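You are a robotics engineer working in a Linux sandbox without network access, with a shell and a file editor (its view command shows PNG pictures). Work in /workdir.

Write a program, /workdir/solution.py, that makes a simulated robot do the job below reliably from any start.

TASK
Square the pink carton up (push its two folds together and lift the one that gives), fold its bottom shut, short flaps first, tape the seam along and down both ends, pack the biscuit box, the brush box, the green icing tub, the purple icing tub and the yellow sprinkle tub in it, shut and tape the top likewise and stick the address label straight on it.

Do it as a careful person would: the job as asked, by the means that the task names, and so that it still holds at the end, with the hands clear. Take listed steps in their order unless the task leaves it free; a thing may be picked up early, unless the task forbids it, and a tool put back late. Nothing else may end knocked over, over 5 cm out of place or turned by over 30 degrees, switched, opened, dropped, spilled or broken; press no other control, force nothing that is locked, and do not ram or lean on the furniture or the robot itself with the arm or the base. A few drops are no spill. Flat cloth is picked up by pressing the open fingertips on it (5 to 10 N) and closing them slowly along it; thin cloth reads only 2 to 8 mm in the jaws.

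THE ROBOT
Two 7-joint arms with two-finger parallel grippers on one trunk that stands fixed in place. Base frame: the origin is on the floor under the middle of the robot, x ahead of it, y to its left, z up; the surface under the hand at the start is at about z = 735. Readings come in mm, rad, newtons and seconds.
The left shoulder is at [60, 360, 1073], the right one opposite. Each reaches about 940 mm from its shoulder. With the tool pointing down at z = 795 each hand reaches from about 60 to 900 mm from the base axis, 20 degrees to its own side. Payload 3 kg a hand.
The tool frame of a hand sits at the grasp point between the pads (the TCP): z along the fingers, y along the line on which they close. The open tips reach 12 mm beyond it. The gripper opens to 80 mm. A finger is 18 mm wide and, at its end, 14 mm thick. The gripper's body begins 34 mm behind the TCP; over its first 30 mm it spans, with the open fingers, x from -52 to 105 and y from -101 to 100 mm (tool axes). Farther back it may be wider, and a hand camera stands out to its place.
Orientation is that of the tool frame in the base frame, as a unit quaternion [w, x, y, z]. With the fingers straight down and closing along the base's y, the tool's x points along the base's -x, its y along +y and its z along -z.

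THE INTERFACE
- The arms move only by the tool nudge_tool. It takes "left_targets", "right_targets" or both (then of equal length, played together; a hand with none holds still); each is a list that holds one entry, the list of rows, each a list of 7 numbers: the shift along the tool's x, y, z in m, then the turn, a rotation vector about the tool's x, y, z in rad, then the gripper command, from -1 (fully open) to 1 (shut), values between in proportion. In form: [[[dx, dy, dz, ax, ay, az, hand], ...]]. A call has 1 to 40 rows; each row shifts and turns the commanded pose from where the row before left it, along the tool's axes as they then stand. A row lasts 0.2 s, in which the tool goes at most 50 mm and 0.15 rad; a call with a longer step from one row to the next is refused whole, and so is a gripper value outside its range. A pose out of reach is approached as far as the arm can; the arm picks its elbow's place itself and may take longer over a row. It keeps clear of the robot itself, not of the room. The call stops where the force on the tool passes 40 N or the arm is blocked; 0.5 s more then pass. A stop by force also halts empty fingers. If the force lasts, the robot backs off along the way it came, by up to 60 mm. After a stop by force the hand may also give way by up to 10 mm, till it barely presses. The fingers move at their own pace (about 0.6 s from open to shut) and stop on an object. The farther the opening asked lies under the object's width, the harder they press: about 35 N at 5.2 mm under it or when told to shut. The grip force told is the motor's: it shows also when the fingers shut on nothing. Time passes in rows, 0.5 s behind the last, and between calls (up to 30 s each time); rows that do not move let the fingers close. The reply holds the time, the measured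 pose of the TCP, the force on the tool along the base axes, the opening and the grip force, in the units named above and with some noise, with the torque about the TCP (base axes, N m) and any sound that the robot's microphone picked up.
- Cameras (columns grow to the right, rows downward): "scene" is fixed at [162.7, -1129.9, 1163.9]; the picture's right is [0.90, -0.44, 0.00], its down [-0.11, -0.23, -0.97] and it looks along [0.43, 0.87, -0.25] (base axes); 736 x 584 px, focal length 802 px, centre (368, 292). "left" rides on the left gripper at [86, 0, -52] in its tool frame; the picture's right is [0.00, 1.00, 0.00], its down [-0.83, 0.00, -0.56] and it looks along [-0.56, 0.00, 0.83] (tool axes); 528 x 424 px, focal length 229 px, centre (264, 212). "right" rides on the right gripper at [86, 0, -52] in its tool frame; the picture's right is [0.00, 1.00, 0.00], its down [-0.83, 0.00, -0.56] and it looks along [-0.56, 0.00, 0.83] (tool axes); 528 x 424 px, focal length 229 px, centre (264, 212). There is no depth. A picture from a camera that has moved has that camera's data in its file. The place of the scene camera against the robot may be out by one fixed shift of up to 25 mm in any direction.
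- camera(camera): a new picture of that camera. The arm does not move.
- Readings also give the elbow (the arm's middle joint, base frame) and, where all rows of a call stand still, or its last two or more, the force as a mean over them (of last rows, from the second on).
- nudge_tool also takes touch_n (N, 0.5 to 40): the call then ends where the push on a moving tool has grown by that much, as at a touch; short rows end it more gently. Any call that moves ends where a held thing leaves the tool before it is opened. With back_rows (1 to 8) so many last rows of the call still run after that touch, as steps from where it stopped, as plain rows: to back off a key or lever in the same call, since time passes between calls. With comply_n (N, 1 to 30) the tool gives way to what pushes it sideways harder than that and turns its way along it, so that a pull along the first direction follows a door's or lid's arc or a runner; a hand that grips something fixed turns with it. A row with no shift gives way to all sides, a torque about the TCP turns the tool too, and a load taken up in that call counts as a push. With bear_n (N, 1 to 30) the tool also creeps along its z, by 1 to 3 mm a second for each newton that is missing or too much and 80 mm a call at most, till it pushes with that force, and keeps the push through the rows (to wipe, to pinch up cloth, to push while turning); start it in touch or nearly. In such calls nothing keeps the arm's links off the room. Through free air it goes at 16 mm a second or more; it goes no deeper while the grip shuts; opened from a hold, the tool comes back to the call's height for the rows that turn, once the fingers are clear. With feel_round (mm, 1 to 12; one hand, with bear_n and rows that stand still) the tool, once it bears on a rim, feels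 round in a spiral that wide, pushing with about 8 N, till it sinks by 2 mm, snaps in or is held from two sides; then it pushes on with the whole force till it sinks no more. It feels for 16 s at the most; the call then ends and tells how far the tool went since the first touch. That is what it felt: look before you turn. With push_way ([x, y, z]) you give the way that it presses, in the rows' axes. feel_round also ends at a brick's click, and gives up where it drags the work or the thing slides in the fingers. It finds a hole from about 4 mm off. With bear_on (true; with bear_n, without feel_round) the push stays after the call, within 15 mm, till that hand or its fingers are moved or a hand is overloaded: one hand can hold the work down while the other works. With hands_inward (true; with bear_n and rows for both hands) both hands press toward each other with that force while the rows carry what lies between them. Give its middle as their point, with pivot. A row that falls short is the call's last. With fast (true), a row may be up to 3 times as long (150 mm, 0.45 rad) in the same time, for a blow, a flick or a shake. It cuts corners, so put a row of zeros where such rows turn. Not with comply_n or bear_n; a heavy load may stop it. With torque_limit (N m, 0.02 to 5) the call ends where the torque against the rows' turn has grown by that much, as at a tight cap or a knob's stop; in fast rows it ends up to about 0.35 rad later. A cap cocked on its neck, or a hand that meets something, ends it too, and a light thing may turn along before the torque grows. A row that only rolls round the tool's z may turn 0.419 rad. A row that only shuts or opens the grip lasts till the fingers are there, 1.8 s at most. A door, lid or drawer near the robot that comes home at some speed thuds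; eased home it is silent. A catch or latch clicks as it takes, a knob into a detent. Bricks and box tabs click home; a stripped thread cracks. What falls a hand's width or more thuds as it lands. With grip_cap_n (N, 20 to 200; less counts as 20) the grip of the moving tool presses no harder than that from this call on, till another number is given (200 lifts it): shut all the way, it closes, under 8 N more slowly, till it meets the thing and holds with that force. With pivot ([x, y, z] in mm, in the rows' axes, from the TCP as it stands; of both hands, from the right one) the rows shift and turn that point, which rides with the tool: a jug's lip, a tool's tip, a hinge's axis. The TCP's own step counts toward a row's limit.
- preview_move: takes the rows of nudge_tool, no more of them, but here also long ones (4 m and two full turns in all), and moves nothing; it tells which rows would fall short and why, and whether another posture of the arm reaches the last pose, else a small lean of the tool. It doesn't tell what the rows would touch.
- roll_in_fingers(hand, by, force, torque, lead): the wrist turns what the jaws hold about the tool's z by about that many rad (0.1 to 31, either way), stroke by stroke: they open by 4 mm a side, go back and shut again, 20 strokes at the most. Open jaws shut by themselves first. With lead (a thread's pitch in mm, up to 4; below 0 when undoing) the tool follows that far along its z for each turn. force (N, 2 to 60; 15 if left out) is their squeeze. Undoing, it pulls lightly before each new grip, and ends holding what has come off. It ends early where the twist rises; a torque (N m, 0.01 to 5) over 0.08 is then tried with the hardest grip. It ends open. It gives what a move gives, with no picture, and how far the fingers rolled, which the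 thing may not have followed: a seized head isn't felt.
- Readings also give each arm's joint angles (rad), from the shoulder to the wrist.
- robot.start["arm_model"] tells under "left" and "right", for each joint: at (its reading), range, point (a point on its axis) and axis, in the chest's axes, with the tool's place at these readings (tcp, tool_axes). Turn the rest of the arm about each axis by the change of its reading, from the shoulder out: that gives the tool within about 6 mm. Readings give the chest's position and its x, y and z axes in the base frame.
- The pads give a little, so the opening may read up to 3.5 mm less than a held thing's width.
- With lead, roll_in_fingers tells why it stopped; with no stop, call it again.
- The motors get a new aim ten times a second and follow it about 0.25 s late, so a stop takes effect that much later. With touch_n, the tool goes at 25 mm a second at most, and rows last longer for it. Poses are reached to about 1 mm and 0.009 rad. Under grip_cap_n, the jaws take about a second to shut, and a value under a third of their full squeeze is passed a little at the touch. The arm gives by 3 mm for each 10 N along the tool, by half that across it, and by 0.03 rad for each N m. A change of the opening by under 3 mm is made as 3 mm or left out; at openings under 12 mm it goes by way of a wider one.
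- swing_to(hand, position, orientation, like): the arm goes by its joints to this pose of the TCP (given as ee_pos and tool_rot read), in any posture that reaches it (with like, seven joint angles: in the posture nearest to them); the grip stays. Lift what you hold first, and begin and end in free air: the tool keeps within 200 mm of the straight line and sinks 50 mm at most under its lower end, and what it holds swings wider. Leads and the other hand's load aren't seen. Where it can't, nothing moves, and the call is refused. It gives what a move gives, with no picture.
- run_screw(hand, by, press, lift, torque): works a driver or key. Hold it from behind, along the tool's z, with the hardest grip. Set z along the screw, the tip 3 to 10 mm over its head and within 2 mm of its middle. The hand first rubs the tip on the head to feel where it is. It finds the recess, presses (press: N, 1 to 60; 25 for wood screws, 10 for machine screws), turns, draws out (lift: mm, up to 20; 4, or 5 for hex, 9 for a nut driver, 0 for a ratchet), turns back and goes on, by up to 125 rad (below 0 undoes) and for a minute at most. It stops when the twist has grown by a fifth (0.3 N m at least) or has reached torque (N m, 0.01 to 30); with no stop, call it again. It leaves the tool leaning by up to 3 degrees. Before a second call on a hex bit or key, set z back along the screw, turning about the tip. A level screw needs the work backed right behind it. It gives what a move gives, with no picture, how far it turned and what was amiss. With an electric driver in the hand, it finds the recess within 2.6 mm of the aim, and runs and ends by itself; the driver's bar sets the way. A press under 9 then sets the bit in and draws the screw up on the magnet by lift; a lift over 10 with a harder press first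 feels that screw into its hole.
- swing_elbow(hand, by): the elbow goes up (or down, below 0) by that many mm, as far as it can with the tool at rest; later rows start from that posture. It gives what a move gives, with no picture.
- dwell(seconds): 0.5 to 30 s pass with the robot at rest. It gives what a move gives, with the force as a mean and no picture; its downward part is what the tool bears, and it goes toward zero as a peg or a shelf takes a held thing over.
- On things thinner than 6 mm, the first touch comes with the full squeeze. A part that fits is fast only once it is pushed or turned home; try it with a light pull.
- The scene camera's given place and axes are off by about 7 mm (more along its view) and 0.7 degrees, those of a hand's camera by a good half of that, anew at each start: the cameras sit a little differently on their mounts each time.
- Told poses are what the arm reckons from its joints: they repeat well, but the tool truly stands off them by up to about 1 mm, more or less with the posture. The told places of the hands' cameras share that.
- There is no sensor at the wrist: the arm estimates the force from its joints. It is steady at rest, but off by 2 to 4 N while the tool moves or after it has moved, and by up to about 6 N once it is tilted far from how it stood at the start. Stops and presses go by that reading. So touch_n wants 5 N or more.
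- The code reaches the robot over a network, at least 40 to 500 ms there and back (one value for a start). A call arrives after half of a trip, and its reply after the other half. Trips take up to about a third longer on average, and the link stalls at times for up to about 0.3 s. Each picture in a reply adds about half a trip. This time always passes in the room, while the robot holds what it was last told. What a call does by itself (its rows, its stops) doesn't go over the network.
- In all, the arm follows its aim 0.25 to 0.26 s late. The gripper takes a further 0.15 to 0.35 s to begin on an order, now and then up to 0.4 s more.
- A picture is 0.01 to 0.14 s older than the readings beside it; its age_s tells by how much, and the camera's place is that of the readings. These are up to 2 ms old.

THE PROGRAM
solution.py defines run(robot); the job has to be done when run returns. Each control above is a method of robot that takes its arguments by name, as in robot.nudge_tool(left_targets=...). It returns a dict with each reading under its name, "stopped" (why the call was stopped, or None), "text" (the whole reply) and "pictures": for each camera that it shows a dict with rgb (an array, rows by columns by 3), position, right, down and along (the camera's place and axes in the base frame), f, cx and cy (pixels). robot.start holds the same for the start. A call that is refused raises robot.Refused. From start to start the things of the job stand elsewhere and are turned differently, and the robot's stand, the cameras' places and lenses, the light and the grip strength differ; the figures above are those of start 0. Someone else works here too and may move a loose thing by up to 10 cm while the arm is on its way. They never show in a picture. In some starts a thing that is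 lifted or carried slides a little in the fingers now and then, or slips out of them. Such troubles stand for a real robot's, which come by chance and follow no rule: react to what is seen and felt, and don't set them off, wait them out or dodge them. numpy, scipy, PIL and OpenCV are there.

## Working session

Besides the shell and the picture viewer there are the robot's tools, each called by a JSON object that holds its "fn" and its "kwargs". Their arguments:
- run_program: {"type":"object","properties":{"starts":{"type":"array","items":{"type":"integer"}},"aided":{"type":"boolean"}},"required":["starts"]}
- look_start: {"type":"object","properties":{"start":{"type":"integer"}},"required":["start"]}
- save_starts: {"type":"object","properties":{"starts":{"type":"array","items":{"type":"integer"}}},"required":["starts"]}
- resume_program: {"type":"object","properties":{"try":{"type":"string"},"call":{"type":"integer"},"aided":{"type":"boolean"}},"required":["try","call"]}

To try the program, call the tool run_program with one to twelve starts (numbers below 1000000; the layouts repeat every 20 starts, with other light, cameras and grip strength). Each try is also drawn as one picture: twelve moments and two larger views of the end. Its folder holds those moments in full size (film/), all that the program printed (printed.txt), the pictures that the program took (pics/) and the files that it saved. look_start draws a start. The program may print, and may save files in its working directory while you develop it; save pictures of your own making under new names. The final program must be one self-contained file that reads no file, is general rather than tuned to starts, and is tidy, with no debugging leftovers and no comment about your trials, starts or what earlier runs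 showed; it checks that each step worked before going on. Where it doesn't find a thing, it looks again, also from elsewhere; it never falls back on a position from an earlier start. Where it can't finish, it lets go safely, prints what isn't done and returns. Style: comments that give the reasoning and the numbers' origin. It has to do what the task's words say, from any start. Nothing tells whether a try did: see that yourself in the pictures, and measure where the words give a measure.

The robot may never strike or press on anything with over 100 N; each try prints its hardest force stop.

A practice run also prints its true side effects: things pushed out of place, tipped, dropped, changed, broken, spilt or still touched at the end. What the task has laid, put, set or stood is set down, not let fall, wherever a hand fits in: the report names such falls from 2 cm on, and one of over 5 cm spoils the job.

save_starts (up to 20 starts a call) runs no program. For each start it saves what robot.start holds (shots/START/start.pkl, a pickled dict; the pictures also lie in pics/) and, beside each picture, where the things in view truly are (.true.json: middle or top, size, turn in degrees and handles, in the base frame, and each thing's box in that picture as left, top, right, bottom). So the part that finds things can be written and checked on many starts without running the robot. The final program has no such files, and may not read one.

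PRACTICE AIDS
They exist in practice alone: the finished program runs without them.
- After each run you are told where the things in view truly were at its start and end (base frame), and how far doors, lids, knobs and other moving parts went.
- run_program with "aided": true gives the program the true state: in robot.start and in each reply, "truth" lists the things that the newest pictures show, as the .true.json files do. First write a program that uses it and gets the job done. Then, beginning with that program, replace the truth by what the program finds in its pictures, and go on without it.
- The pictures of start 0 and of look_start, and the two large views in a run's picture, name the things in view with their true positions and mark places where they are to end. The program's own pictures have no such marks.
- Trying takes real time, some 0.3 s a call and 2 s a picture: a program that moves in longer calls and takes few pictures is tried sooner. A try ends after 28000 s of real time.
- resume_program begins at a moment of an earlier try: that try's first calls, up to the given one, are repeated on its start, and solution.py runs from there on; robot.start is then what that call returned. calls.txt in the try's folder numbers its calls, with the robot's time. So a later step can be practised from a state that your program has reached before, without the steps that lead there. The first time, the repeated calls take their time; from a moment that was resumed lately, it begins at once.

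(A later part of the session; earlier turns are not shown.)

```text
truly, at the start (base frame, mm): pink carton middle [465.0, 27.0, 737.0], turned -71.0 degrees; biscuit box middle [791.0, 139.0, 752.0], turned -87.0 degrees; pink carton inside top [423.0, 12.0, 813.0], turned -71.0 degrees; brush box middle [687.0, -148.0, 745.0], turned -91.0 degrees; green icing tub middle [700.0, 18.0, 753.0], turned -162.0 degrees; purple icing tub middle [416.0, 316.0, 753.0], turned 66.0 degrees; yellow sprinkle tub middle [632.0, 316.0, 753.0], turned 151.0 degrees; address label middle [619.0, 203.0, 810.0], turned -93.0 degrees; pink carton back wall middle [515.0, -115.0, 746.0], turned to 178.0 degrees (shut 90.0, open 0.0); pink carton back bottom flap middle [431.0, -144.0, 746.0], turned to 0.0 degrees (shut 90.0, open 0.0); label feeder middle [645.0, 201.0, 772.0], turned -93.0 degrees; pink carton right wall middle [525.0, -143.0, 739.0], turned to 2.0 degrees (shut 90.0, open 0.0); pink carton back top flap middle [599.0, -85.0, 746.0], turned to 0.0 degrees (shut 90.0, open 0.0); pink carton right bottom flap middle [444.0, -171.0, 739.0], turned to -0.0 degrees (shut 90.0, open 0.0); pink carton left wall middle [456.0, 55.0, 743.0], turned to 2.0 degrees (shut 90.0, open 0.0); pink carton front bottom flap middle [381.0, -2.0, 737.0], turned to 0.0 degrees (shut 90.0, open 0.0)
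truly, at the end (base frame, mm): pink carton middle [528.0, -31.0, 787.0], turned -93.0 degrees; address label middle [488.0, -24.0, 840.0], turned 178.0 degrees; pink carton right top flap middle [446.0, -97.0, 832.0], turned to 93.9 degrees (shut 90.0, open 0.0); pink carton right wall middle [445.0, -135.0, 787.0], turned to 88.3 degrees (shut 90.0, open 0.0); red tape gun middle [554.0, -386.0, 764.0], turned 2.0 degrees; pink carton left top flap middle [456.0, 40.0, 832.0], turned to 93.5 degrees (shut 90.0, open 0.0); pink carton front top flap middle [490.0, -29.0, 838.0], turned to 90.4 degrees (shut 90.0, open 0.0); pink carton back top flap middle [412.0, -28.0, 838.0], turned to 90.1 degrees (shut 90.0, open 0.0); label feeder middle [645.0, 201.0, 772.0], turned -93.0 degrees; pink carton left wall middle [457.0, 78.0, 787.0], turned to 88.3 degrees (shut 90.0, open 0.0)
truly, parts that move: pink carton back wall turns from 90 (shut) to 0 (open) degrees: 178 at the start, 45 to 178 on the way, 91.7 at the end; pink carton back bottom flap turns from 90 (shut) to 0 (open) degrees: 0 at the start, -101 to 90.4 on the way, 90 at the end; pink carton right wall turns from 90 (shut) to 0 (open) degrees: 2 at the start, 2 to 135 on the way, 88.3 at the end; pink carton back top flap turns from 90 (shut) to 0 (open) degrees: 0 at the start, -124.2 to 90.5 on the way, 90.1 at the end; pink carton right bottom flap turns from 90 (shut) to 0 (open) degrees: -0 at the start, -0 to 152.5 on the way, 89.7 at the end; pink carton left wall turns from 90 (shut) to 0 (open) degrees: 2 at the start, 2 to 135 on the way, 88.3 at the end; pink carton front bottom flap turns from 90 (shut) to 0 (open) degrees: 0 at the start, -101.1 to 90.4 on the way, 90 at the end; pink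 carton right top flap turns from 90 (shut) to 0 (open) degrees: -0 at the start, -122.8 to 156.4 on the way, 93.9 at the end
While packing the purple icing tub: the purple icing tub has been moved. [#288 t=509]
label at [ 4.2 35.   1.3] [#610 t=1027]
The carton is packed, taped and labelled. [#610 t=1027]

start 156: the program ran to its end; ended at 1208 s after 606 calls; force stops 0; side effects: none; picture: runs/084_start156/film.png
truly, at the start (base frame, mm): pink carton middle [503.0, 76.0, 737.0], turned -100.0 degrees; biscuit box middle [702.0, 145.0, 752.0], turned 80.0 degrees; pink carton inside top [459.0, 84.0, 813.0], turned -100.0 degrees; brush box middle [689.0, -49.0, 745.0], turned -99.0 degrees; green icing tub middle [655.0, -196.0, 753.0], turned -29.0 degrees; purple icing tub middle [492.0, 252.0, 753.0], turned 63.0 degrees; yellow sprinkle tub middle [506.0, 416.0, 753.0], turned -74.0 degrees; address label middle [665.0, 294.0, 810.0], turned -102.0 degrees; pink carton back top flap middle [565.0, -87.0, 746.0], turned to 0.0 degrees (shut 90.0, open 0.0); pink carton back wall middle [477.0, -72.0, 746.0], turned to 178.0 degrees (shut 90.0, open 0.0); pink carton right top flap middle [556.0, -116.0, 739.0], turned to -0.0 degrees (shut 90.0, open 0.0); pink carton right wall middle [472.0, -101.0, 739.0], turned to 2.0 degrees (shut 90.0, open 0.0); pink carton front top flap middle [591.0, 61.0, 737.0], turned to 0.0 degrees (shut 90.0, open 0.0); pink carton back bottom flap middle [390.0, -56.0, 746.0], turned to 0.0 degrees (shut 90.0, open 0.0); pink carton left top flap middle [592.0, 91.0, 743.0], turned to 0.0 degrees (shut 90.0, open 0.0); pink carton right bottom flap middle [388.0, -87.0, 739.0], turned to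 -0.0 degrees (shut 90.0, open 0.0)
truly, at the end (base frame, mm): pink carton middle [518.0, -38.0, 787.0], turned -92.0 degrees; address label middle [477.0, -33.0, 840.0], turned 179.0 degrees; pink carton right top flap middle [438.0, -107.0, 831.0], turned to 94.5 degrees (shut 90.0, open 0.0); red tape gun middle [489.0, -342.0, 764.0], turned 10.0 degrees; pink carton right wall middle [439.0, -145.0, 787.0], turned to 88.0 degrees (shut 90.0, open 0.0); pink carton front top flap middle [480.0, -37.0, 838.0], turned to 90.4 degrees (shut 90.0, open 0.0); pink carton back top flap middle [403.0, -40.0, 838.0], turned to 90.1 degrees (shut 90.0, open 0.0); pink carton left top flap middle [444.0, 31.0, 832.0], turned to 93.1 degrees (shut 90.0, open 0.0); pink carton left wall middle [444.0, 69.0, 787.0], turned to 88.0 degrees (shut 90.0, open 0.0); label feeder middle [689.0, 289.0, 772.0], turned -102.0 degrees
truly, parts that move: pink carton back top flap turns from 90 (shut) to 0 (open) degrees: 0 at the start, -124.2 to 90.5 on the way, 90.1 at the end; pink carton back wall turns from 90 (shut) to 0 (open) degrees: 178 at the start, 45 to 178 on the way, 92 at the end; pink carton right top flap turns from 90 (shut) to 0 (open) degrees: -0 at the start, -125.3 to 156.8 on the way, 94.5 at the end; pink carton right wall turns from 90 (shut) to 0 (open) degrees: 2 at the start, 2 to 135 on the way, 88 at the end; pink carton front top flap turns from 90 (shut) to 0 (open) degrees: 0 at the start, -122.3 to 90.4 on the way, 90.4 at the end; pink carton back bottom flap turns from 90 (shut) to 0 (open) degrees: 0 at the start, -99.4 to 90.4 on the way, 90.1 at the end; pink carton left top flap turns from 90 (shut) to 0 (open) degrees: 0 at the start,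 -124.3 to 154.5 on the way, 93.1 at the end; pink carton right bottom flap turns from 90 (shut) to 0 (open) degrees: -0 at the start, -0 to 152.2 on the way, 89.7 at the end
While taping the bottom: the tape does not run along the seam and down both ends. [#196 t=423]
While packing the brush box: the brush box has been moved. [#372 t=744]
label at [ 2.7 36.2  0.3] [#603 t=1206]
The carton is packed, taped and labelled. [#603 t=1206]

start 166: the program ran to its end; ended at 1142 s after 665 calls; force stops 0; side effects: none; picture: runs/084_start166/film.png
truly, at the start (base frame, mm): pink carton middle [400.0, 35.0, 737.0], turned -95.0 degrees; biscuit box middle [680.0, 30.0, 752.0], turned -112.0 degrees; pink carton inside top [356.0, 39.0, 813.0], turned -95.0 degrees; brush box middle [573.0, -108.0, 745.0], turned 69.0 degrees; green icing tub middle [527.0, -233.0, 753.0], turned -3.0 degrees; purple icing tub middle [413.0, 226.0, 753.0], turned -148.0 degrees; yellow sprinkle tub middle [327.0, 216.0, 753.0], turned -175.0 degrees; address label middle [560.0, 237.0, 810.0], turned -67.0 degrees; label feeder middle [584.0, 248.0, 772.0], turned -67.0 degrees; pink carton back top flap middle [475.0, -122.0, 746.0], turned to 0.0 degrees (shut 90.0, open 0.0); pink carton right top flap middle [468.0, -152.0, 739.0], turned to -0.0 degrees (shut 90.0, open 0.0); pink carton left top flap middle [487.0, 57.0, 743.0], turned to 0.0 degrees (shut 90.0, open 0.0); pink carton back wall middle [387.0, -115.0, 746.0], turned to 178.0 degrees (shut 90.0, open 0.0); pink carton right wall middle [384.0, -145.0, 739.0], turned to 2.0 degrees (shut 90.0, open 0.0); red tape gun middle [474.0, -389.0, 764.0], turned 11.0 degrees; pink carton left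 wall middle [403.0, 65.0, 743.0], turned to 2.0 degrees (shut 90.0, open 0.0)
truly, at the end (base frame, mm): pink carton middle [525.0, -88.0, 787.0], turned -90.0 degrees; address label middle [487.0, -81.0, 840.0], turned 180.0 degrees; pink carton right top flap middle [447.0, -158.0, 832.0], turned to 93.9 degrees (shut 90.0, open 0.0); pink carton right wall middle [447.0, -196.0, 787.0], turned to 88.5 degrees (shut 90.0, open 0.0); pink carton front top flap middle [487.0, -88.0, 838.0], turned to 90.4 degrees (shut 90.0, open 0.0); pink carton back top flap middle [409.0, -91.0, 838.0], turned to 90.0 degrees (shut 90.0, open 0.0); label feeder middle [584.0, 248.0, 772.0], turned -67.0 degrees; red tape gun middle [479.0, -397.0, 764.0], turned 11.0 degrees; pink carton left top flap middle [449.0, -20.0, 832.0], turned to 92.9 degrees (shut 90.0, open 0.0); pink carton back wall middle [371.0, -90.0, 787.0], turned to 91.5 degrees (shut 90.0, open 0.0)
truly, parts that move: pink carton back top flap turns from 90 (shut) to 0 (open) degrees: 0 at the start, -123.6 to 90.5 on the way, 90 at the end; pink carton right top flap turns from 90 (shut) to 0 (open) degrees: -0 at the start, -125.2 to 156.4 on the way, 93.9 at the end; pink carton left top flap turns from 90 (shut) to 0 (open) degrees: 0 at the start, -124.7 to 154.5 on the way, 92.9 at the end; pink carton back wall turns from 90 (shut) to 0 (open) degrees: 178 at the start, 45 to 178 on the way, 91.5 at the end; pink carton right wall turns from 90 (shut) to 0 (open) degrees: 2 at the start, 2 to 135 on the way, 88.5 at the end; pink carton left wall turns from 90 (shut) to 0 (open) degrees: 2 at the start, 2 to 135 on the way, 88.5 at the end; pink carton right bottom flap turns from 90 (shut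) to 0 (open) degrees: -0 at the start, -0 to 152.9 on the way, 89.7 at the end; pink carton left bottom flap turns from 90 (shut) to 0 (open) degrees: 0 at the start, 0 to 152.3 on the way, 89.7 at the end
While packing the biscuit box: the biscuit box has been moved. [#334 t=594]
While taping the top: stopped in row 12 (left hand): the arm was blocked (forearm on something outside); the commanded pose is now the measured one. [#484 t=843]
label at [ 7.6 36.9 -0.2] [#660 t=1141]
The carton is packed, taped and labelled. [#660 t=1141]

start 140: the program ran to its end; ended at 1046 s after 587 calls; force stops 0; side effects: none; picture: runs/084_start140/film.png
truly, at the start (base frame, mm): pink carton middle [586.0, -56.0, 737.0], turned -108.0 degrees; biscuit box middle [786.0, 44.0, 752.0], turned -62.0 degrees; pink carton inside top [544.0, -42.0, 813.0], turned -108.0 degrees; brush box middle [792.0, -124.0, 745.0], turned -71.0 degrees; green icing tub middle [753.0, -253.0, 753.0], turned -94.0 degrees; purple icing tub middle [564.0, 355.0, 753.0], turned -59.0 degrees; yellow sprinkle tub middle [658.0, 207.0, 753.0], turned 126.0 degrees; address label middle [811.0, 202.0, 810.0], turned -84.0 degrees; pink carton back wall middle [540.0, -199.0, 746.0], turned to 178.0 degrees (shut 90.0, open 0.0); pink carton right wall middle [531.0, -227.0, 739.0], turned to 2.0 degrees (shut 90.0, open 0.0); pink carton back top flap middle [625.0, -226.0, 746.0], turned to 0.0 degrees (shut 90.0, open 0.0); pink carton right top flap middle [612.0, -253.0, 739.0], turned to -0.0 degrees (shut 90.0, open 0.0); pink carton back bottom flap middle [456.0, -171.0, 746.0], turned to 0.0 degrees (shut 90.0, open 0.0); pink carton right bottom flap middle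 [450.0, -201.0, 739.0], turned to -0.0 degrees (shut 90.0, open 0.0); red tape gun middle [636.0, -384.0, 764.0], turned 3.0 degrees; pink carton front top flap middle [671.0, -83.0, 737.0], turned to 0.0 degrees (shut 90.0, open 0.0)
truly, at the end (base frame, mm): pink carton middle [589.0, -44.0, 787.0], turned -91.0 degrees; address label middle [549.0, -41.0, 840.0], turned 179.0 degrees; pink carton right top flap middle [510.0, -113.0, 831.0], turned to 94.9 degrees (shut 90.0, open 0.0); pink carton right wall middle [509.0, -151.0, 787.0], turned to 88.7 degrees (shut 90.0, open 0.0); pink carton back top flap middle [473.0, -44.0, 838.0], turned to 90.1 degrees (shut 90.0, open 0.0); pink carton front top flap middle [551.0, -43.0, 838.0], turned to 90.4 degrees (shut 90.0, open 0.0); pink carton left top flap middle [514.0, 25.0, 832.0], turned to 93.5 degrees (shut 90.0, open 0.0); pink carton left wall middle [515.0, 63.0, 787.0], turned to 88.7 degrees (shut 90.0, open 0.0); red tape gun middle [639.0, -386.0, 764.0], turned 3.0 degrees; pink carton back wall middle [435.0, -43.0, 787.0], turned to 91.3 degrees (shut 90.0, open 0.0)
truly, parts that move: pink carton back wall turns from 90 (shut) to 0 (open) degrees: 178 at the start, 45 to 178 on the way, 91.3 at the end; pink carton right wall turns from 90 (shut) to 0 (open) degrees: 2 at the start, 2 to 135 on the way, 88.7 at the end; pink carton back top flap turns from 90 (shut) to 0 (open) degrees: 0 at the start, -125.6 to 90.6 on the way, 90.1 at the end; pink carton right top flap turns from 90 (shut) to 0 (open) degrees: -0 at the start, -124.2 to 157.6 on the way, 94.9 at the end; pink carton back bottom flap turns from 90 (shut) to 0 (open) degrees: 0 at the start, -100.2 to 90.4 on the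 way, 90 at the end; pink carton right bottom flap turns from 90 (shut) to 0 (open) degrees: -0 at the start, -0 to 152.1 on the way, 89.7 at the end; pink carton front top flap turns from 90 (shut) to 0 (open) degrees: 0 at the start, -122.3 to 90.5 on the way, 90.4 at the end; pink carton left bottom flap turns from 90 (shut) to 0 (open) degrees: 0 at the start, 0 to 153.5 on the way, 89.7 at the end
While packing the purple icing tub: the purple icing tub has slipped out of the hand. [#276 t=522]
While packing the yellow sprinkle tub: the yellow sprinkle tub has slipped out of the hand. [#324 t=595]
label at [ 9.4 32.9  0.3] [#584 t=1045]
The carton is packed, taped and labelled. [#584 t=1045]

start 142: the program ran to its end; ended at 1305 s after 628 calls; force stops 0; side effects: none; picture: runs/084_start142/film.png
truly, at the start (base frame, mm): pink carton middle [515.0, 115.0, 737.0], turned -90.0 degrees; biscuit box middle [782.0, 221.0, 752.0], turned -108.0 degrees; pink carton inside top [470.0, 115.0, 813.0], turned -90.0 degrees; brush box middle [704.0, -9.0, 745.0], turned -72.0 degrees; green icing tub middle [723.0, -145.0, 753.0], turned 170.0 degrees; purple icing tub middle [518.0, 286.0, 753.0], turned -159.0 degrees; yellow sprinkle tub middle [407.0, 414.0, 753.0], turned -58.0 degrees; address label middle [630.0, 345.0, 810.0], turned -90.0 degrees; label feeder middle [656.0, 345.0, 772.0], turned -90.0 degrees; red tape gun middle [554.0, -286.0, 764.0], turned 10.0 degrees; pink carton right top flap middle [600.0, -65.0, 739.0], turned to -0.0 degrees (shut 90.0, open 0.0); pink carton back top flap middle [604.0, -35.0, 746.0], turned to 0.0 degrees (shut 90.0, open 0.0); pink carton right wall middle [515.0, -65.0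, 739.0], turned to 2.0 degrees (shut 90.0, open 0.0); pink carton back wall middle [515.0, -35.0, 746.0], turned to 178.0 degrees (shut 90.0, open 0.0); carton leaflet middle [869.0, -145.0, 868.0], turned -90.0 degrees; pink carton right bottom flap middle [430.0, -65.0, 739.0], turned to -0.0 degrees (shut 90.0, open 0.0)
truly, at the end (base frame, mm): pink carton middle [546.0, -31.0, 787.0], turned -91.0 degrees; address label middle [507.0, -25.0, 840.0], turned 179.0 degrees; pink carton right top flap middle [468.0, -101.0, 832.0], turned to 92.8 degrees (shut 90.0, open 0.0); pink carton right wall middle [468.0, -139.0, 787.0], turned to 88.6 degrees (shut 90.0, open 0.0); red tape gun middle [576.0, -297.0, 764.0], turned 2.0 degrees; pink carton left top flap middle [471.0, 37.0, 831.0], turned to 94.3 degrees (shut 90.0, open 0.0); pink carton front top flap middle [508.0, -31.0, 838.0], turned to 90.4 degrees (shut 90.0, open 0.0); pink carton back top flap middle [431.0, -33.0, 838.0], turned to 89.9 degrees (shut 90.0, open 0.0); label feeder middle [656.0, 345.0, 772.0], turned -90.0 degrees; pink carton left wall middle [471.0, 75.0, 787.0], turned to 88.6 degrees (shut 90.0, open 0.0)
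truly, parts that move: pink carton right top flap turns from 90 (shut) to 0 (open) degrees: -0 at the start, -123.3 to 153.9 on the way, 92.8 at the end; pink carton back top flap turns from 90 (shut) to 0 (open) degrees: 0 at the start, -124.9 to 90.5 on the way, 89.9 at the end; pink carton right wall turns from 90 (shut) to 0 (open) degrees: 2 at the start, 2 to 135 on the way, 88.6 at the end; pink carton back wall turns from 90 (shut) to 0 (open) degrees: 178 at the start, 45 to 178 on the way, 91.4 at the end; pink carton right bottom flap turns from 90 (shut) to 0 (open) degrees: -0 at the start, -0 to 150.9 on the way, 89.7 at the end; pink carton back bottom flap turns from 90 (shut) to 0 (open) degrees: 0 at the start, -100.1 to 90.4 on the way, 90 at the end; pink carton left wall turns from 90 (shut) to 0 (open) degrees: 2 at the start, 2 to 135 on the way, 88.6 at the end; pink carton left bottom flap turns from 90 (shut) to 0 (open) degrees: 0 at the start, 0 to 153.3 on the way, 89.7 at the end
label at [ 6.2 34.8  0.2] [#625 t=1303]
The carton is packed, taped and labelled. [#625 t=1303]

start 143: the program ran to its end; ended at 1204 s after 683 calls; force stops 1, the hardest at 40 N; side effects: none; picture: runs/084_start143/film.png
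truly, at the start (base frame, mm): biscuit box middle [782.0, 119.0, 752.0], turned 71.0 degrees; pink carton inside top [532.0, 61.0, 813.0], turned -108.0 degrees; brush box middle [743.0, -155.0, 745.0], turned -101.0 degrees; green icing tub middle [659.0, -251.0, 753.0], turned -113.0 degrees; purple icing tub middle [681.0, 390.0, 753.0], turned -175.0 degrees; yellow sprinkle tub middle [529.0, 249.0, 753.0], turned 26.0 degrees; address label middle [728.0, 269.0, 810.0], turned -99.0 degrees; red tape gun middle [611.0, -379.0, 764.0], turned 4.0 degrees; pink carton right top flap middle [601.0, -150.0, 739.0], turned to -0.0 degrees (shut 90.0, open 0.0); pink carton back top flap middle [614.0, -123.0, 746.0], turned to 0.0 degrees (shut 90.0, open 0.0); pink carton left bottom flap middle [503.0, 102.0, 743.0], turned to 0.0 degrees (shut 90.0, open 0.0); pink carton right wall middle [520.0, -125.0, 739.0], turned to 2.0 degrees (shut 90.0, open 0.0); pink carton back wall middle [529.0, -96.0, 746.0], turned to 178.0 degrees (shut 90.0, open 0.0); pink carton front bottom flap middle [490.0, 74.0, 737.0], turned to 0.0 degrees (shut 90.0, open 0.0); pink carton left wall middle [584.0, 76.0, 743.0], turned to 2.0 degrees (shut 90.0, open 0.0); pink carton right bottom flap middle [439.0, -99.0, 739.0], turned to -0.0 degrees (shut 90.0, open 0.0)
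truly, at the end (base frame, mm): pink carton middle [591.0, -27.0, 787.0], turned -94.0 degrees; address label middle [549.0, -23.0, 840.0], turned 176.0 degrees; pink carton right top flap middle [508.0, -93.0, 832.0], turned to 92.7 degrees (shut 90.0, open 0.0); pink carton right wall middle [507.0, -131.0, 787.0], turned to 87.8 degrees (shut 90.0, open 0.0); pink carton left top flap middle [520.0, 44.0, 830.0], turned to 95.8 degrees (shut 90.0, open 0.0); pink carton back top flap middle [475.0, -25.0, 838.0], turned to 90.1 degrees (shut 90.0, open 0.0); pink carton front top flap middle [553.0, -24.0, 838.0], turned to 90.4 degrees (shut 90.0, open 0.0); pink carton left wall middle [521.0, 82.0, 787.0], turned to 87.8 degrees (shut 90.0, open 0.0); red tape gun middle [688.0, -383.0, 764.0], turned 3.0 degrees
truly, parts that move: pink carton right top flap turns from 90 (shut) to 0 (open) degrees: -0 at the start, -125 to 154.2 on the way, 92.7 at the end; pink carton back top flap turns from 90 (shut) to 0 (open) degrees: 0 at the start, -124.2 to 90.4 on the way, 90.1 at the end; pink carton left bottom flap turns from 90 (shut) to 0 (open) degrees: 0 at the start, 0 to 152.6 on the way, 89.7 at the end; pink carton right wall turns from 90 (shut) to 0 (open) degrees: 2 at the start, 2 to 135 on the way, 87.8 at the end; pink carton back wall turns from 90 (shut) to 0 (open) degrees: 178 at the start, 45 to 178 on the way, 92.2 at the end; pink carton front bottom flap turns from 90 (shut) to 0 (open) degrees: 0 at the start, -101 to 90.4 on the way, 90 at the end; pink carton left wall turns from 90 (shut) to 0 (open) degrees: 2 at the start, 2 to 135 on the way, 87.8 at the end; pink carton right bottom flap turns from 90 (shut) to 0 (open) degrees: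 -0 at the start, -0 to 153.2 on the way, 89.7 at the end
While packing the green icing tub: the green icing tub has been moved. [#250 t=487]
While packing the purple icing tub: the purple icing tub has slipped out of the hand. [#315 t=580]
While packing the purple icing tub: stopped (left hand): the arm was blocked; the commanded pose is now the measured one. [#324 t=594]
While taping the top: stopped in row 11 (right hand): the force on the tool passed its limit at 40 N (the readings are from after the stop); the commanded pose is now the measured one. [#514 t=905]
label at [ 8.2 32.8  0. ] [#681 t=1204]
The carton is packed, taped and labelled. [#681 t=1204]

start 144: the program ran to its end; ended at 1122 s after 664 calls; force stops 1, the hardest at 56 N; side effects: none; picture: runs/084_start144/film.png
truly, at the start (base frame, mm): pink carton middle [505.0, 48.0, 737.0], turned -88.0 degrees; biscuit box middle [765.0, 119.0, 752.0], turned -30.0 degrees; pink carton inside top [460.0, 46.0, 813.0], turned -88.0 degrees; brush box middle [735.0, -85.0, 745.0], turned -105.0 degrees; green icing tub middle [747.0, -213.0, 753.0], turned -69.0 degrees; purple icing tub middle [537.0, 416.0, 753.0], turned -84.0 degrees; yellow sprinkle tub middle [409.0, 281.0, 753.0], turned -60.0 degrees; address label middle [744.0, 262.0, 810.0], turned -62.0 degrees; pink carton right top flap middle [597.0, -128.0, 739.0], turned to -0.0 degrees (shut 90.0, open 0.0); pink carton back top flap middle [600.0, -98.0, 746.0], turned to 0.0 degrees (shut 90.0, open 0.0); pink carton right wall middle [513.0, -132.0, 739.0], turned to 2.0 degrees (shut 90.0, open 0.0); pink carton back wall middle [511.0, -102.0, 746.0], turned to 178.0 degrees (shut 90.0, open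 0.0); red tape gun middle [541.0, -348.0, 764.0], turned 9.0 degrees; carton leaflet middle [914.0, -165.0, 868.0], turned -87.0 degrees; pink carton right bottom flap middle [428.0, -136.0, 739.0], turned to -0.0 degrees (shut 90.0, open 0.0); pink carton back bottom flap middle [423.0, -106.0, 746.0], turned to 0.0 degrees (shut 90.0, open 0.0)
truly, at the end (base frame, mm): pink carton middle [578.0, -35.0, 787.0], turned -94.0 degrees; address label middle [538.0, -22.0, 840.0], turned 176.0 degrees; pink carton right top flap middle [495.0, -100.0, 831.0], turned to 94.3 degrees (shut 90.0, open 0.0); pink carton right wall middle [494.0, -138.0, 787.0], turned to 88.3 degrees (shut 90.0, open 0.0); red tape gun middle [548.0, -351.0, 764.0], turned 10.0 degrees; pink carton back top flap middle [462.0, -31.0, 838.0], turned to 90.1 degrees (shut 90.0, open 0.0); pink carton left top flap middle [506.0, 37.0, 832.0], turned to 93.2 degrees (shut 90.0, open 0.0); pink carton front top flap middle [539.0, -32.0, 838.0], turned to 90.4 degrees (shut 90.0, open 0.0); pink carton left wall middle [508.0, 75.0, 787.0], turned to 88.3 degrees (shut 90.0, open 0.0); pink carton back wall middle [424.0, -29.0, 787.0], turned to 91.7 degrees (shut 90.0, open 0.0)
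truly, parts that move: pink carton right top flap turns from 90 (shut) to 0 (open) degrees: -0 at the start, -124.9 to 156.7 on the way, 94.3 at the end; pink carton back top flap turns from 90 (shut) to 0 (open) degrees: 0 at the start, -125 to 90.5 on the way, 90.1 at the end; pink carton right wall turns from 90 (shut) to 0 (open) degrees: 2 at the start, 2 to 135 on the way, 88.3 at the end; pink carton back wall turns from 90 (shut) to 0 (open) degrees: 178 at the start, 45 to 178 on the way, 91.7 at the end; pink carton right bottom flap turns from 90 (shut) to 0 (open) degrees: -0 at the start, -0 to 149.8 on the way, 89.7 at the end; pink carton back bottom flap turns from 90 (shut) to 0 (open) degrees: 0 at the start, -99 to 90.3 on the way, 90 at the end; pink carton left wall turns from 90 (shut) to 0 (open) degrees: 2 at the start, 2 to 135 on the way, 88.3 at the end; pink carton left bottom flap turns from 90 (shut) to 0 (open) degrees: 0 at the start, 0 to 152.3 on the way, 89.7 at the end
While packing the yellow sprinkle tub: the yellow sprinkle tub has been moved. [#296 t=540]
While taping the top: stopped (left hand): the force on the tool passed its limit at 56 N (the readings are from after the stop); the commanded pose is now the measured one. [#481 t=821]
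label at [16.3 36.4 -1.3] [#660 t=1122]
The carton is packed, taped and labelled. [#660 t=1122]

start 147: the program ran to its end; ended at 1445 s after 789 calls; force stops 2, the hardest at 58 N; side effects: none; picture: runs/084_start147/film.png
truly, at the start (base frame, mm): pink carton middle [511.0, -37.0, 737.0], turned -99.0 degrees; biscuit box middle [737.0, 86.0, 752.0], turned -171.0 degrees; pink carton inside top [467.0, -30.0, 813.0], turned -99.0 degrees; brush box middle [689.0, -72.0, 745.0], turned -107.0 degrees; green icing tub middle [684.0, -263.0, 753.0], turned -84.0 degrees; purple icing tub middle [487.0, 362.0, 753.0], turned 73.0 degrees; yellow sprinkle tub middle [449.0, 212.0, 753.0], turned 30.0 degrees; address label middle [636.0, 270.0, 810.0], turned -117.0 degrees; pink carton back top flap middle [575.0, -199.0, 746.0], turned to 0.0 degrees (shut 90.0, open 0.0); label feeder middle [659.0, 258.0, 772.0], turned -117.0 degrees; pink carton back wall middle [487.0, -185.0, 746.0], turned to 178.0 degrees (shut 90.0, open 0.0); pink carton right top flap middle [566.0, -228.0, 739.0], turned to -0.0 degrees (shut 90.0, open 0.0); pink carton right wall middle [482.0, -215.0, 739.0], turned to 2.0 degrees (shut 90.0, open 0.0); pink carton front top flap middle [599.0, -51.0, 737.0], turned to 0.0 degrees (shut 90.0, open 0.0); pink carton left top flap middle [600.0, -21.0, 743.0], turned to 0.0 degrees (shut 90.0, open 0.0); pink carton back bottom flap middle [399.0, -171.0, 746.0], turned to 0.0 degrees (shut 90.0, open 0.0)
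truly, at the end (base frame, mm): pink carton middle [577.0, -51.0, 787.0], turned -90.0 degrees; address label middle [535.0, -43.0, 840.0], turned -180.0 degrees; pink carton right top flap middle [499.0, -121.0, 833.0], turned to 92.0 degrees (shut 90.0, open 0.0); pink carton right wall middle [500.0, -160.0, 787.0], turned to 88.6 degrees (shut 90.0, open 0.0); pink carton back top flap middle [461.0, -54.0, 838.0], turned to 90.0 degrees (shut 90.0, open 0.0); pink carton front top flap middle [538.0, -51.0, 838.0], turned to 90.4 degrees (shut 90.0, open 0.0); red tape gun middle [550.0, -385.0, 764.0], turned 2.0 degrees; label feeder middle [659.0, 258.0, 772.0], turned -117.0 degrees; pink carton left top flap middle [500.0, 16.0, 830.0], turned to 95.8 degrees (shut 90.0, open 0.0); pink carton left wall middle [499.0, 54.0, 787.0], turned to 88.6 degrees (shut 90.0, open 0.0); pink carton back wall middle [423.0, -55.0, 788.0], turned to 91.4 degrees (shut 90.0, open 0.0)
truly, parts that move: pink carton back top flap turns from 90 (shut) to 0 (open) degrees: 0 at the start, -125.3 to 90.5 on the way, 90 at the end; pink carton back wall turns from 90 (shut) to 0 (open) degrees: 178 at the start, 45 to 178 on the way, 91.4 at the end; pink carton right top flap turns from 90 (shut) to 0 (open) degrees: -0 at the start, -124.5 to 152.7 on the way, 92 at the end; pink carton right wall turns from 90 (shut) to 0 (open) degrees: 2 at the start, 2 to 135 on the way, 88.6 at the end; pink carton front top flap turns from 90 (shut) to 0 (open) degrees: 0 at the start, -122.3 to 90.5 on the way, 90.4 at the end; pink carton left top flap turns from 90 (shut) to 0 (open) degrees: 0 at the start, -122.9 to 159.4 on the way, 95.8 at the end; pink carton back bottom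 flap turns from 90 (shut) to 0 (open) degrees: 0 at the start, -100.1 to 90.4 on the way, 89.9 at the end; pink carton left wall turns from 90 (shut) to 0 (open) degrees: 2 at the start, 2 to 135 on the way, 88.6 at the end
While taping the top: stopped in row 12 (left hand): the arm was blocked (forearm on something outside); the commanded pose is now the measured one. [#443 t=846]
While taping the top: stopped (left hand): the force on the tool passed its limit at 58 N (the readings are from after the stop); the commanded pose is now the measured one. [#491 t=924]
While taping the top: stopped in row 10 (left hand): the arm was blocked (forearm on something outside); the commanded pose is now the measured one. [#537 t=1004]
While taping the top: stopped (left hand): the force on the tool passed its limit at 52 N (the readings are from after the stop); the commanded pose is now the measured one. [#594 t=1103]
label at [ 4.6 32.9  0.2] [#781 t=1444]
The carton is packed, taped and labelled. [#781 t=1444]

start 151: the program ran to its end; ended at 1189 s after 619 calls; force stops 0; side effects: none; picture: runs/084_start151/film.png
truly, at the start (base frame, mm): pink carton middle [644.0, 20.0, 737.0], turned -98.0 degrees; biscuit box middle [847.0, 70.0, 752.0], turned -22.0 degrees; pink carton inside top [600.0, 26.0, 813.0], turned -98.0 degrees; brush box middle [799.0, -85.0, 745.0], turned -105.0 degrees; green icing tub middle [801.0, -210.0, 753.0], turned -62.0 degrees; purple icing tub middle [530.0, 242.0, 753.0], turned 12.0 degrees; yellow sprinkle tub middle [503.0, 333.0, 753.0], turned 116.0 degrees; address label middle [695.0, 291.0, 810.0], turned -97.0 degrees; pink carton back bottom flap middle [534.0, -116.0, 746.0], turned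 to 0.0 degrees (shut 90.0, open 0.0); pink carton right bottom flap middle [534.0, -146.0, 739.0], turned to -0.0 degrees (shut 90.0, open 0.0); label feeder middle [721.0, 287.0, 772.0], turned -97.0 degrees; pink carton back wall middle [622.0, -129.0, 746.0], turned to 178.0 degrees (shut 90.0, open 0.0); pink carton right wall middle [618.0, -159.0, 739.0], turned to 2.0 degrees (shut 90.0, open 0.0); pink carton right top flap middle [702.0, -171.0, 739.0], turned to -0.0 degrees (shut 90.0, open 0.0); pink carton back top flap middle [710.0, -142.0, 746.0], turned to 0.0 degrees (shut 90.0, open 0.0); pink carton front bottom flap middle [556.0, 33.0, 737.0], turned to 0.0 degrees (shut 90.0, open 0.0)
truly, at the end (base frame, mm): pink carton middle [646.0, -48.0, 787.0], turned -91.0 degrees; address label middle [607.0, -40.0, 840.0], turned 180.0 degrees; pink carton right top flap middle [568.0, -117.0, 832.0], turned to 93.2 degrees (shut 90.0, open 0.0); pink carton right wall middle [568.0, -155.0, 787.0], turned to 88.9 degrees (shut 90.0, open 0.0); pink carton back top flap middle [530.0, -49.0, 838.0], turned to 90.0 degrees (shut 90.0, open 0.0); pink carton front top flap middle [608.0, -48.0, 838.0], turned to 90.5 degrees (shut 90.0, open 0.0); pink carton left top flap middle [570.0, 20.0, 830.0], turned to 95.6 degrees (shut 90.0, open 0.0); red tape gun middle [640.0, -388.0, 764.0], turned 5.0 degrees; pink carton back wall middle [492.0, -49.0, 787.0], turned to 91.1 degrees (shut 90.0, open 0.0); pink carton left wall middle [570.0, 58.0, 787.0], turned to 88.9 degrees (shut 90.0, open 0.0); label feeder middle [721.0, 287.0, 772.0], turned -97.0 degrees
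truly, parts that move: pink carton back bottom flap turns from 90 (shut) to 0 (open) degrees: 0 at the start, -101.4 to 90.4 on the way, 90 at the end; pink carton right bottom flap turns from 90 (shut) to 0 (open) degrees: -0 at the start, -0 to 151.9 on the way, 89.7 at the end; pink carton back wall turns from 90 (shut) to 0 (open) degrees: 178 at the start, 45 to 178 on the way, 91.1 at the end; pink carton right wall turns from 90 (shut) to 0 (open) degrees: 2 at the start, 2 to 135 on the way, 88.9 at the end; pink carton right top flap turns from 90 (shut) to 0 (open) degrees: -0 at the start, -123.3 to 154.5 on the way, 93.2 at the end; pink carton back top flap turns from 90 (shut) to 0 (open) degrees: 0 at the start, -124.9 to 90.5 on the way, 90 at the end; pink carton front bottom flap turns from 90 (shut) to 0 (open) degrees: 0 at the start, -100.3 to 90.5 on the way, 90.2 at the end; pink carton left bottom flap turns from 90 (shut) to 0 (open) degrees: 0 at the start, 0 to 153.9 on the way, 89.7 at the end
While packing the yellow sprinkle tub: the yellow sprinkle tub has been moved. [#306 t=617]
While packing the brush box: the hand meets something above the brush box. [#380 t=732]
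label at [14.2 33.9 -0. ] [#619 t=1188]
The carton is packed, taped and labelled. [#619 t=1188]
```

```bash
cd /workdir; cat dev/tr.sh; dev/tr.sh 084_start166 12 6 220 | cut -c1-230; cat src/h_tape.py
```

```text
#!/bin/bash
# tr.sh run before after [width]
grep -v "heard: rip" /workdir/runs/$1/log.txt | grep -n -B${2:-6} -A${3:-0} "^PRINT While" | cut -d- -f2- | cut -c1-${4:-170}
#324 583s stow<pack R[ 335  -58 1000] F[-1  0  0] w56.4
   #325 inside yellow sprinkle tub True [ 26.  -3. 760.] tilt 9
===== packing the biscuit box 325 583.1 cpu 30
#326 586s ready<rest R[ 580 -419 1200] F[0 1 0] w56.4
#327 588s ready<fetch L[ 580  420 1200] F[-2  0  0] w69.3
#328 590s ready<fetch L[ 679   30 1007] F[-1  1 -2] w69.3
#329 591s close_in<fetch L[ 680   31 1007] F[-3  1 -1] w69.3
   #330 find biscuit box [681.  28.  68.] 1.00/46 err [ 0.6 -1.8  0.1] 
#331 593s close_in<fetch L[681  29 907] F[-3 -1 -1] w69.3
   #332 find biscuit box [681.  29.  68.] 0.98/61 err [ 0.7 -0.8  0. ] 
#333 594s close_in<fetch L[681  30 812] F[-1  1  1] w69.3
   #334 find biscuit box [735.  28.  69.] 0.00/0 1.00/96 err [-0.1 -0.8 -0.1] 
307:PRINT While packing the biscuit box: the biscuit box has been moved.
#335 597s lift<withdraw L[681  30 932] F[-1  0 -1] w69.3
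#336 600s ready<rest L[ 480  300 1140] F[-1 -2  0] w69.3
#337 602s ready<rest R[ 481 -298 1140] F[0 0 0] w56.4
   #340 carton [336. -74.  90.   0. -74. -77. -72. -71.] 0.89/309 err [ 0.3  2.5 -0.4 -1.2] true [-72. -72. -70. -71.] 
   #340 find biscuit box [735.  27.  67.] 0.87/66 err [-0.2 -2.1 -1.5] 
   #340 find brush box [ 575. -109.   68.] 0.99/89 err [ 1.7 -0.6 -0.5] 
-
#479 833s hold_flaps<lay L[448 -18 856] F[-2  0 13] w78.9
#480 836s hold_flaps<lay L[444 -10 856] F[-4 -1  7] w80.1
   >> the left forearm leant on something, up to 48 N
   >> stopped in row 12 (left hand): the arm was blocked (forearm on something outside); the commanded pose is now the measured one
#481 837s lift<withdraw L[443 -11 868] F[-4 -1  2] w80.1
   >> the left forearm leant on something, up to 39 N
   >> stopped in row 2 (left hand): the arm was blocked (hand on something outside); the commanded pose is now the measured one
#482 839s lift<withdraw L[443 -10 972] F[-3 -2 -2] w80.1
   ready score 0.1
   route left 1 11
#483 842s ready<rest L[ 580  420 1200] F[-2 -2  0] w80.1
#484 843s lay<seal R[ 447 -312 1154] F[-1  0 -5] w21.9
456:PRINT While taping the top: stopped in row 12 (left hand): the arm was blocked (forearm on something outside); the commanded pose is now the measured one.
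   >> swing_to refused: it found no way there; nothing moved
#485 844s ready<put_gun_back R[ 464 -327 1196] F[-1  0 -6] w21.9
#486 846s ready<put_gun_back R[ 476 -362 1218] F[-1  1 -5] w21.9
#487 847s ready<put_gun_back R[ 484 -405 1205] F[-1  0 -5] w21.9
#488 848s ready<put_gun_back R[ 486 -437 1158] F[-1  2 -4] w21.9
#489 849s ready<put_gun_back R[ 474 -443 1088] F[-3  0 -4] w21.9


# ---------------------------------------------------------------- taping
# The gun's axes: origin in the middle of the handle, x toward the roller, y toward the blade's side.

GUN_GRIP, GUN_ROLLER, HANDLE_WIDTH = vec(55, 0, 0), vec(235.7, -30.1, 0), 22
GUN_TO_TOOL = rot(Y, -17) @ DOWN       # held near the roll, to spare the grip; the lean keeps the hand's body off it
GUN_BALLS = np.array([[*((vec(x, y, 0) - GUN_GRIP) @ GUN_TO_TOOL), r]
                      for x, y, r in ((-45, 0, 22), (-5, 0, 22), (133, 27, 58), (215, -15, 40))])
NEAR, TOP, FAR = 4, 10, 76             # how far the handle leads on the right end wall, the top and the left end wall


def gun_way(place):
    axes = rot(Z, place[2])
    pose = vec(*place[:2], TABLE + 29) + axes @ GUN_GRIP, axes @ GUN_TO_TOOL
    return [shifted(pose, Z * rise) for rise in (250, 120, 55, 0)]


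def take_gun(b):
    b.ready({'right': gun_way(b.places['tape gun'])}, 50)
    way = close_in(b, 'right', 'tape gun', lambda place: gun_way(place)[1:])
    b.move('right', way[1], shifted(way[2], 30 * Z), step=15)
    if b.move('right', way[2], step=5, still=2, touch_n=10):
        raise Trouble('the fingers meet something beside the handle')
    b.take('right', 'tape gun', HANDLE_WIDTH, GUN_BALLS)
    if b.gun_place is None:
        b.gun_place = b.places['tape gun']
    b.shift('right', 20 * Z, step=4)
    b.shift('right', 230 * Z, step=25)


def gun_slide(b):
    b.check_hold('right')
    return see_held(b, 'right', 'scene', 'left')


def put_gun_back(b):
    place = b.gun_place
    b.park('left')
    b.ready({'right': gun_way(place)})
    slide = gun_slide(b)
    way = [slid(pose, slide) for pose in gun_way(place)]
    b.move('right', way[1], shifted(way[3], 30 * Z), step=20)
    b.move('right', shifted(way[3], 2 * Z), step=3, still=2, touch_n=12)
    b.let_go('right', 50)
    note(b, 'tape gun', place)
    b.gun_place = None
    b.move('right', way[1], step=10)
    b.move('right', way[0])


def tidy_gun(b):
    """Fetches a gun that has been dropped back to its place, unless it has landed about there."""
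    if b.gun_place is not None:
        here, there = (gun_way(place)[-1] for place in (b.places['tape gun'], b.gun_place))
        if steps_between(here, there, 25, 0.2) > 1:
            take_gun(b)
            put_gun_back(b)


def rolling(box, along, up, lean, pry=0):
    """The hand's pose with the roller's middle at this place from the top's middle; the handle leads by `lean`.

    With `pry` the hand is turned on by that much about its grip. The gun then twists in the jaws, which makes a
    soft spring: a straight push of the stiff arm would shove the light carton away.
    """
    x, y = -box.s * sind(lean) - Z * cosd(lean), Z * sind(lean) - box.s * cosd(lean)
    axes = np.column_stack([x, y, np.cross(x, y)])
    return box.top + box.s * along + Z * up + axes @ (GUN_GRIP - GUN_ROLLER), axes @ rot(Z, -pry) @ GUN_TO_TOOL


def taping_balls(box):
    """The hand and the gun where they come lowest, at the left end wall."""
    way = [rolling(box, *place) for place in ((115, -50, FAR), (117, -48, 55), (160, -48, 45))]
    return np.vstack([hand_balls(way, HANDLE_WIDTH), *(np.c_[p + GUN_BALLS[:, :3] @ R.T, GUN_BALLS[:, 3]] for p, R in way)])


class Strip:
    """One strip of tape: up the right end wall, along the seam and down the left end wall.

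    The roller's radius is 13 mm, so it touches the top at up = 13 and the end walls at along = 121.
    Tape is heard to rip off the roll once it sticks, and to snap when the blade cuts it.
    """

    COURSE = ((-170, 130, 0), (-150, -50, NEAR), (-118, -50, NEAR, 6), (-118, -10, NEAR, 16), (-118, 20, NEAR),
              (-95, 20, TOP), (10, 13, TOP), (100, 13, TOP), (98, 15, FAR), (125, 0, FAR), (115, -50, FAR),
              (117, -48, 36), (160, -48, 45), (160, 45, 35))           # in the rough, for choosing postures
    CLEAR = (-190, 130, 0)                                             # from here the arm can swing freely

    def __init__(self, b):
        self.b, self.slide, self.place = b, np.zeros(3), vec(*self.COURSE[0], 0)

    def course(self, start=0, stop=None):
        return [slid(rolling(self.b.box, *place), self.slide) for place in self.COURSE[start:stop]]

    def go(self, *places, **how):
        """Moves through the places (along, up, lean, pry), turning about the roller on the way."""
        self.b.check_hold('right')
        way = []
        for place in places:
            place, last = np.r_[place, 0][:4], self.place
            n = int(np.abs(place - last)[2:].max() / 4) + 1
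            way += [slid(rolling(self.b.box, *(last + (place - last) * k / n)), self.slide) for k in range(1, n + 1)]
            self.place = place
        self.b.move('right', *way, **how)

    def press(self, along, up, most):
        """Presses the roller on in steps of 1.5 mm till the tape takes, or till the push has grown by 14 N."""
        self.b.heard.clear()
        before = self.b.get('right', 'contact_force')
        for _ in range(int(most / 1.5)):
            self.go(self.place + 1.5 * vec(along, up, 0, 0), step=1.5, still=2)
            if self.b.heard['rip'] or np.linalg.norm(self.b.get('right', 'contact_force') - before) > 14:
                break

    def hold_flaps(self):
        """The left fingers straddle the seam and press both flaps down, with some 10 N, then lean out of the gun's way.

        Steep flaps stand as far apart as the fingers. So the hand comes down rolled and off the middle, to get
        the near finger behind its flap first, and then swerves to do the same for the far one.
        """
        def way_for(box):
            off = max(51 - FLAP * sind(min(box.flaps['far'], box.flaps['near']) - 2), 0)
            return [tip_pose(box.top + 82 * box.s + across * box.f + up * Z, rot(box.s, roll) @ leaning(box.s, lean), 1)
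                    for across, up, roll, lean in ((0, 173, 0, 10), (-off, 100, -18, 10), (-off, 66, -18, 10),
                                                   (off, 55, -18, 10), (off / 2, 38, 0, 10), (0, 23, 0, 10),
                                                   (0, -5, 0, 10), (0, -7, 0, 30), (0, -7, 0, 58))]

        b = self.b
        b.ready({'left': way_for(b.box) + way_for(b.box)[-1:] * 6, 'right': self.course(0, 1) * 9 + self.course(1, 7)},
                80, stay=('right',))
        box = see_carton(b, 'scene', 'left')
        way = way_for(box)
        b.move('left', way[1])
        b.move('left', *way[2:7], step=5, turn=0.08, still=2)
        b.move('left', *way[7:], turn=0.08)
        # A flap that is missed still stands, and shows from the side against the hand; or it has pushed the carton off.
        box.flaps.update(far=90, near=90)
        views, above = look(b, 'scene', 'left'), box.top + grid(np.arange(10, 81, 10), (-45, 45), 35) @ rot(Z, box.yaw).T
        # The card's saturation is 0.3; the white hand takes on up to half of that from it.
        standing = sample(views[0].mask('pink') * views[0].hsv[..., 1], views[0].project(above)[0]).mean(1).max() > 0.22
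        if standing or find_carton(b, views) and np.linalg.norm(b.box.rim - box.rim) > 15:
            b.box.flaps.update(far=40, near=40)
            b.move('left', *way[7:5:-1], way[1], step=10, turn=0.08)
            raise Trouble('a flap has slipped past the fingers')
        b.box = box                                        # the look from above was the finer one
        b.jaws('left', 56)

    def up_right_wall(self):
        self.go((-170, 130, 0), (-150, -50, NEAR), step=20)
        self.slide = gun_slide(self.b)
        self.go((-150, -50, NEAR), (-126, -50, NEAR), step=5, still=3)
        for pry in (1, 2, 3, 4, 6):
            self.go((-121, -50, NEAR, pry), step=3, turn=0.03, still=2)
        for up, pry in ((-40, 7), (-30, 8), (-20, 8.5), (-10, 9)):
            self.go((-121, up, NEAR, pry), step=3, still=2)
        self.go((-123, -10, NEAR), (-126, -8, NEAR), (-124, 20, NEAR), step=4, turn=0.08, still=3)

    def along_seam(self):
        b = self.b
        find_carton(b, look(b, 'scene', 'left'))           # the roller may have pushed it along
        self.go((-96, 20, TOP), step=4, turn=0.08, still=3)
        self.press(0, -1, 21)
        level = self.place[1] - 1
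        for along in (-70, -40, 10):
            self.go((along, level, TOP), step=5, still=3)
        b.shift('left', 30 * Z + 20 * b.box.s, step=5)     # by now the tape holds the flaps down
        b.shift('left', 100 * Z + 150 * b.box.s + 100 * X, step=30)
        b.park('left')
        for along in (50, 100):
            self.go((along, level, TOP), step=5, still=3)
        self.go((100, 22, TOP), (98, 24, FAR), step=14, still=3)

    def bear(self):
        """The left hand bears on the far flap, so that the roller has something to press against. Returns its way off."""
        b, box = self.b, self.b.box
        lean = np.interp(box.rim[0], (500, 570), (20, 7))              # far out, the arm cannot lean the hand so much
        bearing = tip_pose(box.top + 62 * box.f - 10 * box.s - 10 * Z, leaning(rot(Z, 20) @ box.f, lean), 1)
        way = [shifted(bearing, 110 * Z + 40 * box.f), shifted(bearing, 25 * Z), bearing]
        try:
            b.ready({'left': way + [bearing] * 4 + way[:1],
                     'right': self.course(8, 9) * 3 + self.course(9, 13) + self.course(12, 13)}, 80, stay=('right',))
        except Trouble:                                    # a strip half laid is better ended without that help
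            return []
        b.move('left', way[1], step=15)
        b.move('left', bearing, step=3, still=2)
        return way[:1]

    def down_left_wall(self):
        b = self.b
        find_carton(b, look(b, 'scene', 'left'))
        way_off = self.bear()
        find_carton(b, look(b, 'scene', 'left'))
        self.go((120, 22, FAR), (130, 6, FAR), (130, -7, FAR), step=3, still=3)
        self.press(-1, 0, 24)
        wall = self.place[0]
        for up in (-18, -28, -38, -48):
            self.go((self.place[0] - 0.5, up, FAR), step=3, still=3)
        self.cut(wall - 3)
        self.go((135, -48, 45), (160, -48, 45), step=8, still=3)
        b.move('left', *way_off, step=15)
        b.park('left')
        self.go((160, 45, 35), (100, 80, 25), self.CLEAR, step=20)

    def cut(self, along):
        """Rocks the gun back about its roller till the blade meets the tape."""
        self.b.heard.clear()
        for lean in (70, 60, 50, 45, 42, 39, 36, 33, 30, 27, 24):
            self.go((along, -48, lean), step=8, still=3)
            if self.b.heard['snap']:
                break

    def lay(self):
        b = self.b
        b.park('left')
        b.ready({'right': self.course()}, alone=True)
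        if b.score({'right': self.course()}, stay=('right',), alone=True) < 0.15:
            b.ready({'right': self.course()}, alone=True)              # the best posture is not always reached in one swing
        try:
            self.hold_flaps()
            self.up_right_wall()
            self.along_seam()
            self.down_left_wall()
        except Trouble:
            b.withdraw()
            if b.held:
                b.park('left')
                b.move('right', rolling(b.box, *self.CLEAR), step=20)
            raise


def taped(b):
    """Whether tape is seen all along the seam and down both end walls. Glare may hide it from one of the cameras."""
    b.home()
    views = look(b)
    if not find_carton(b, views):
        raise Trouble('the carton is not seen')
    box, (scene, left, right) = b.box, views
    seam, down = box.top + np.arange(-100, 101, 5)[:, None] * box.s, box.top - np.arange(5, 35, 3)[:, None] * Z
    return all(max(view.share('orange', points)[1] for view in facing) > 0.7 for points, facing in
               ((seam, views), (down - END * box.s, (scene, right)), (down + END * box.s, (left,))))


def seal(b):
    if b.held:
        put_gun_back(b)
        survey(b)
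    if b.box.flaps['far'] > 85:
        if taped(b):
            return tidy_gun(b)
        b.box.flaps.update(far=60, near=60)                # without tape they may have come up again
        see_carton(b)
    shut(b)
    take_gun(b)
    Strip(b).lay()
    put_gun_back(b)
    if not taped(b):
        raise Trouble('the tape does not run along the seam and down both ends')
```

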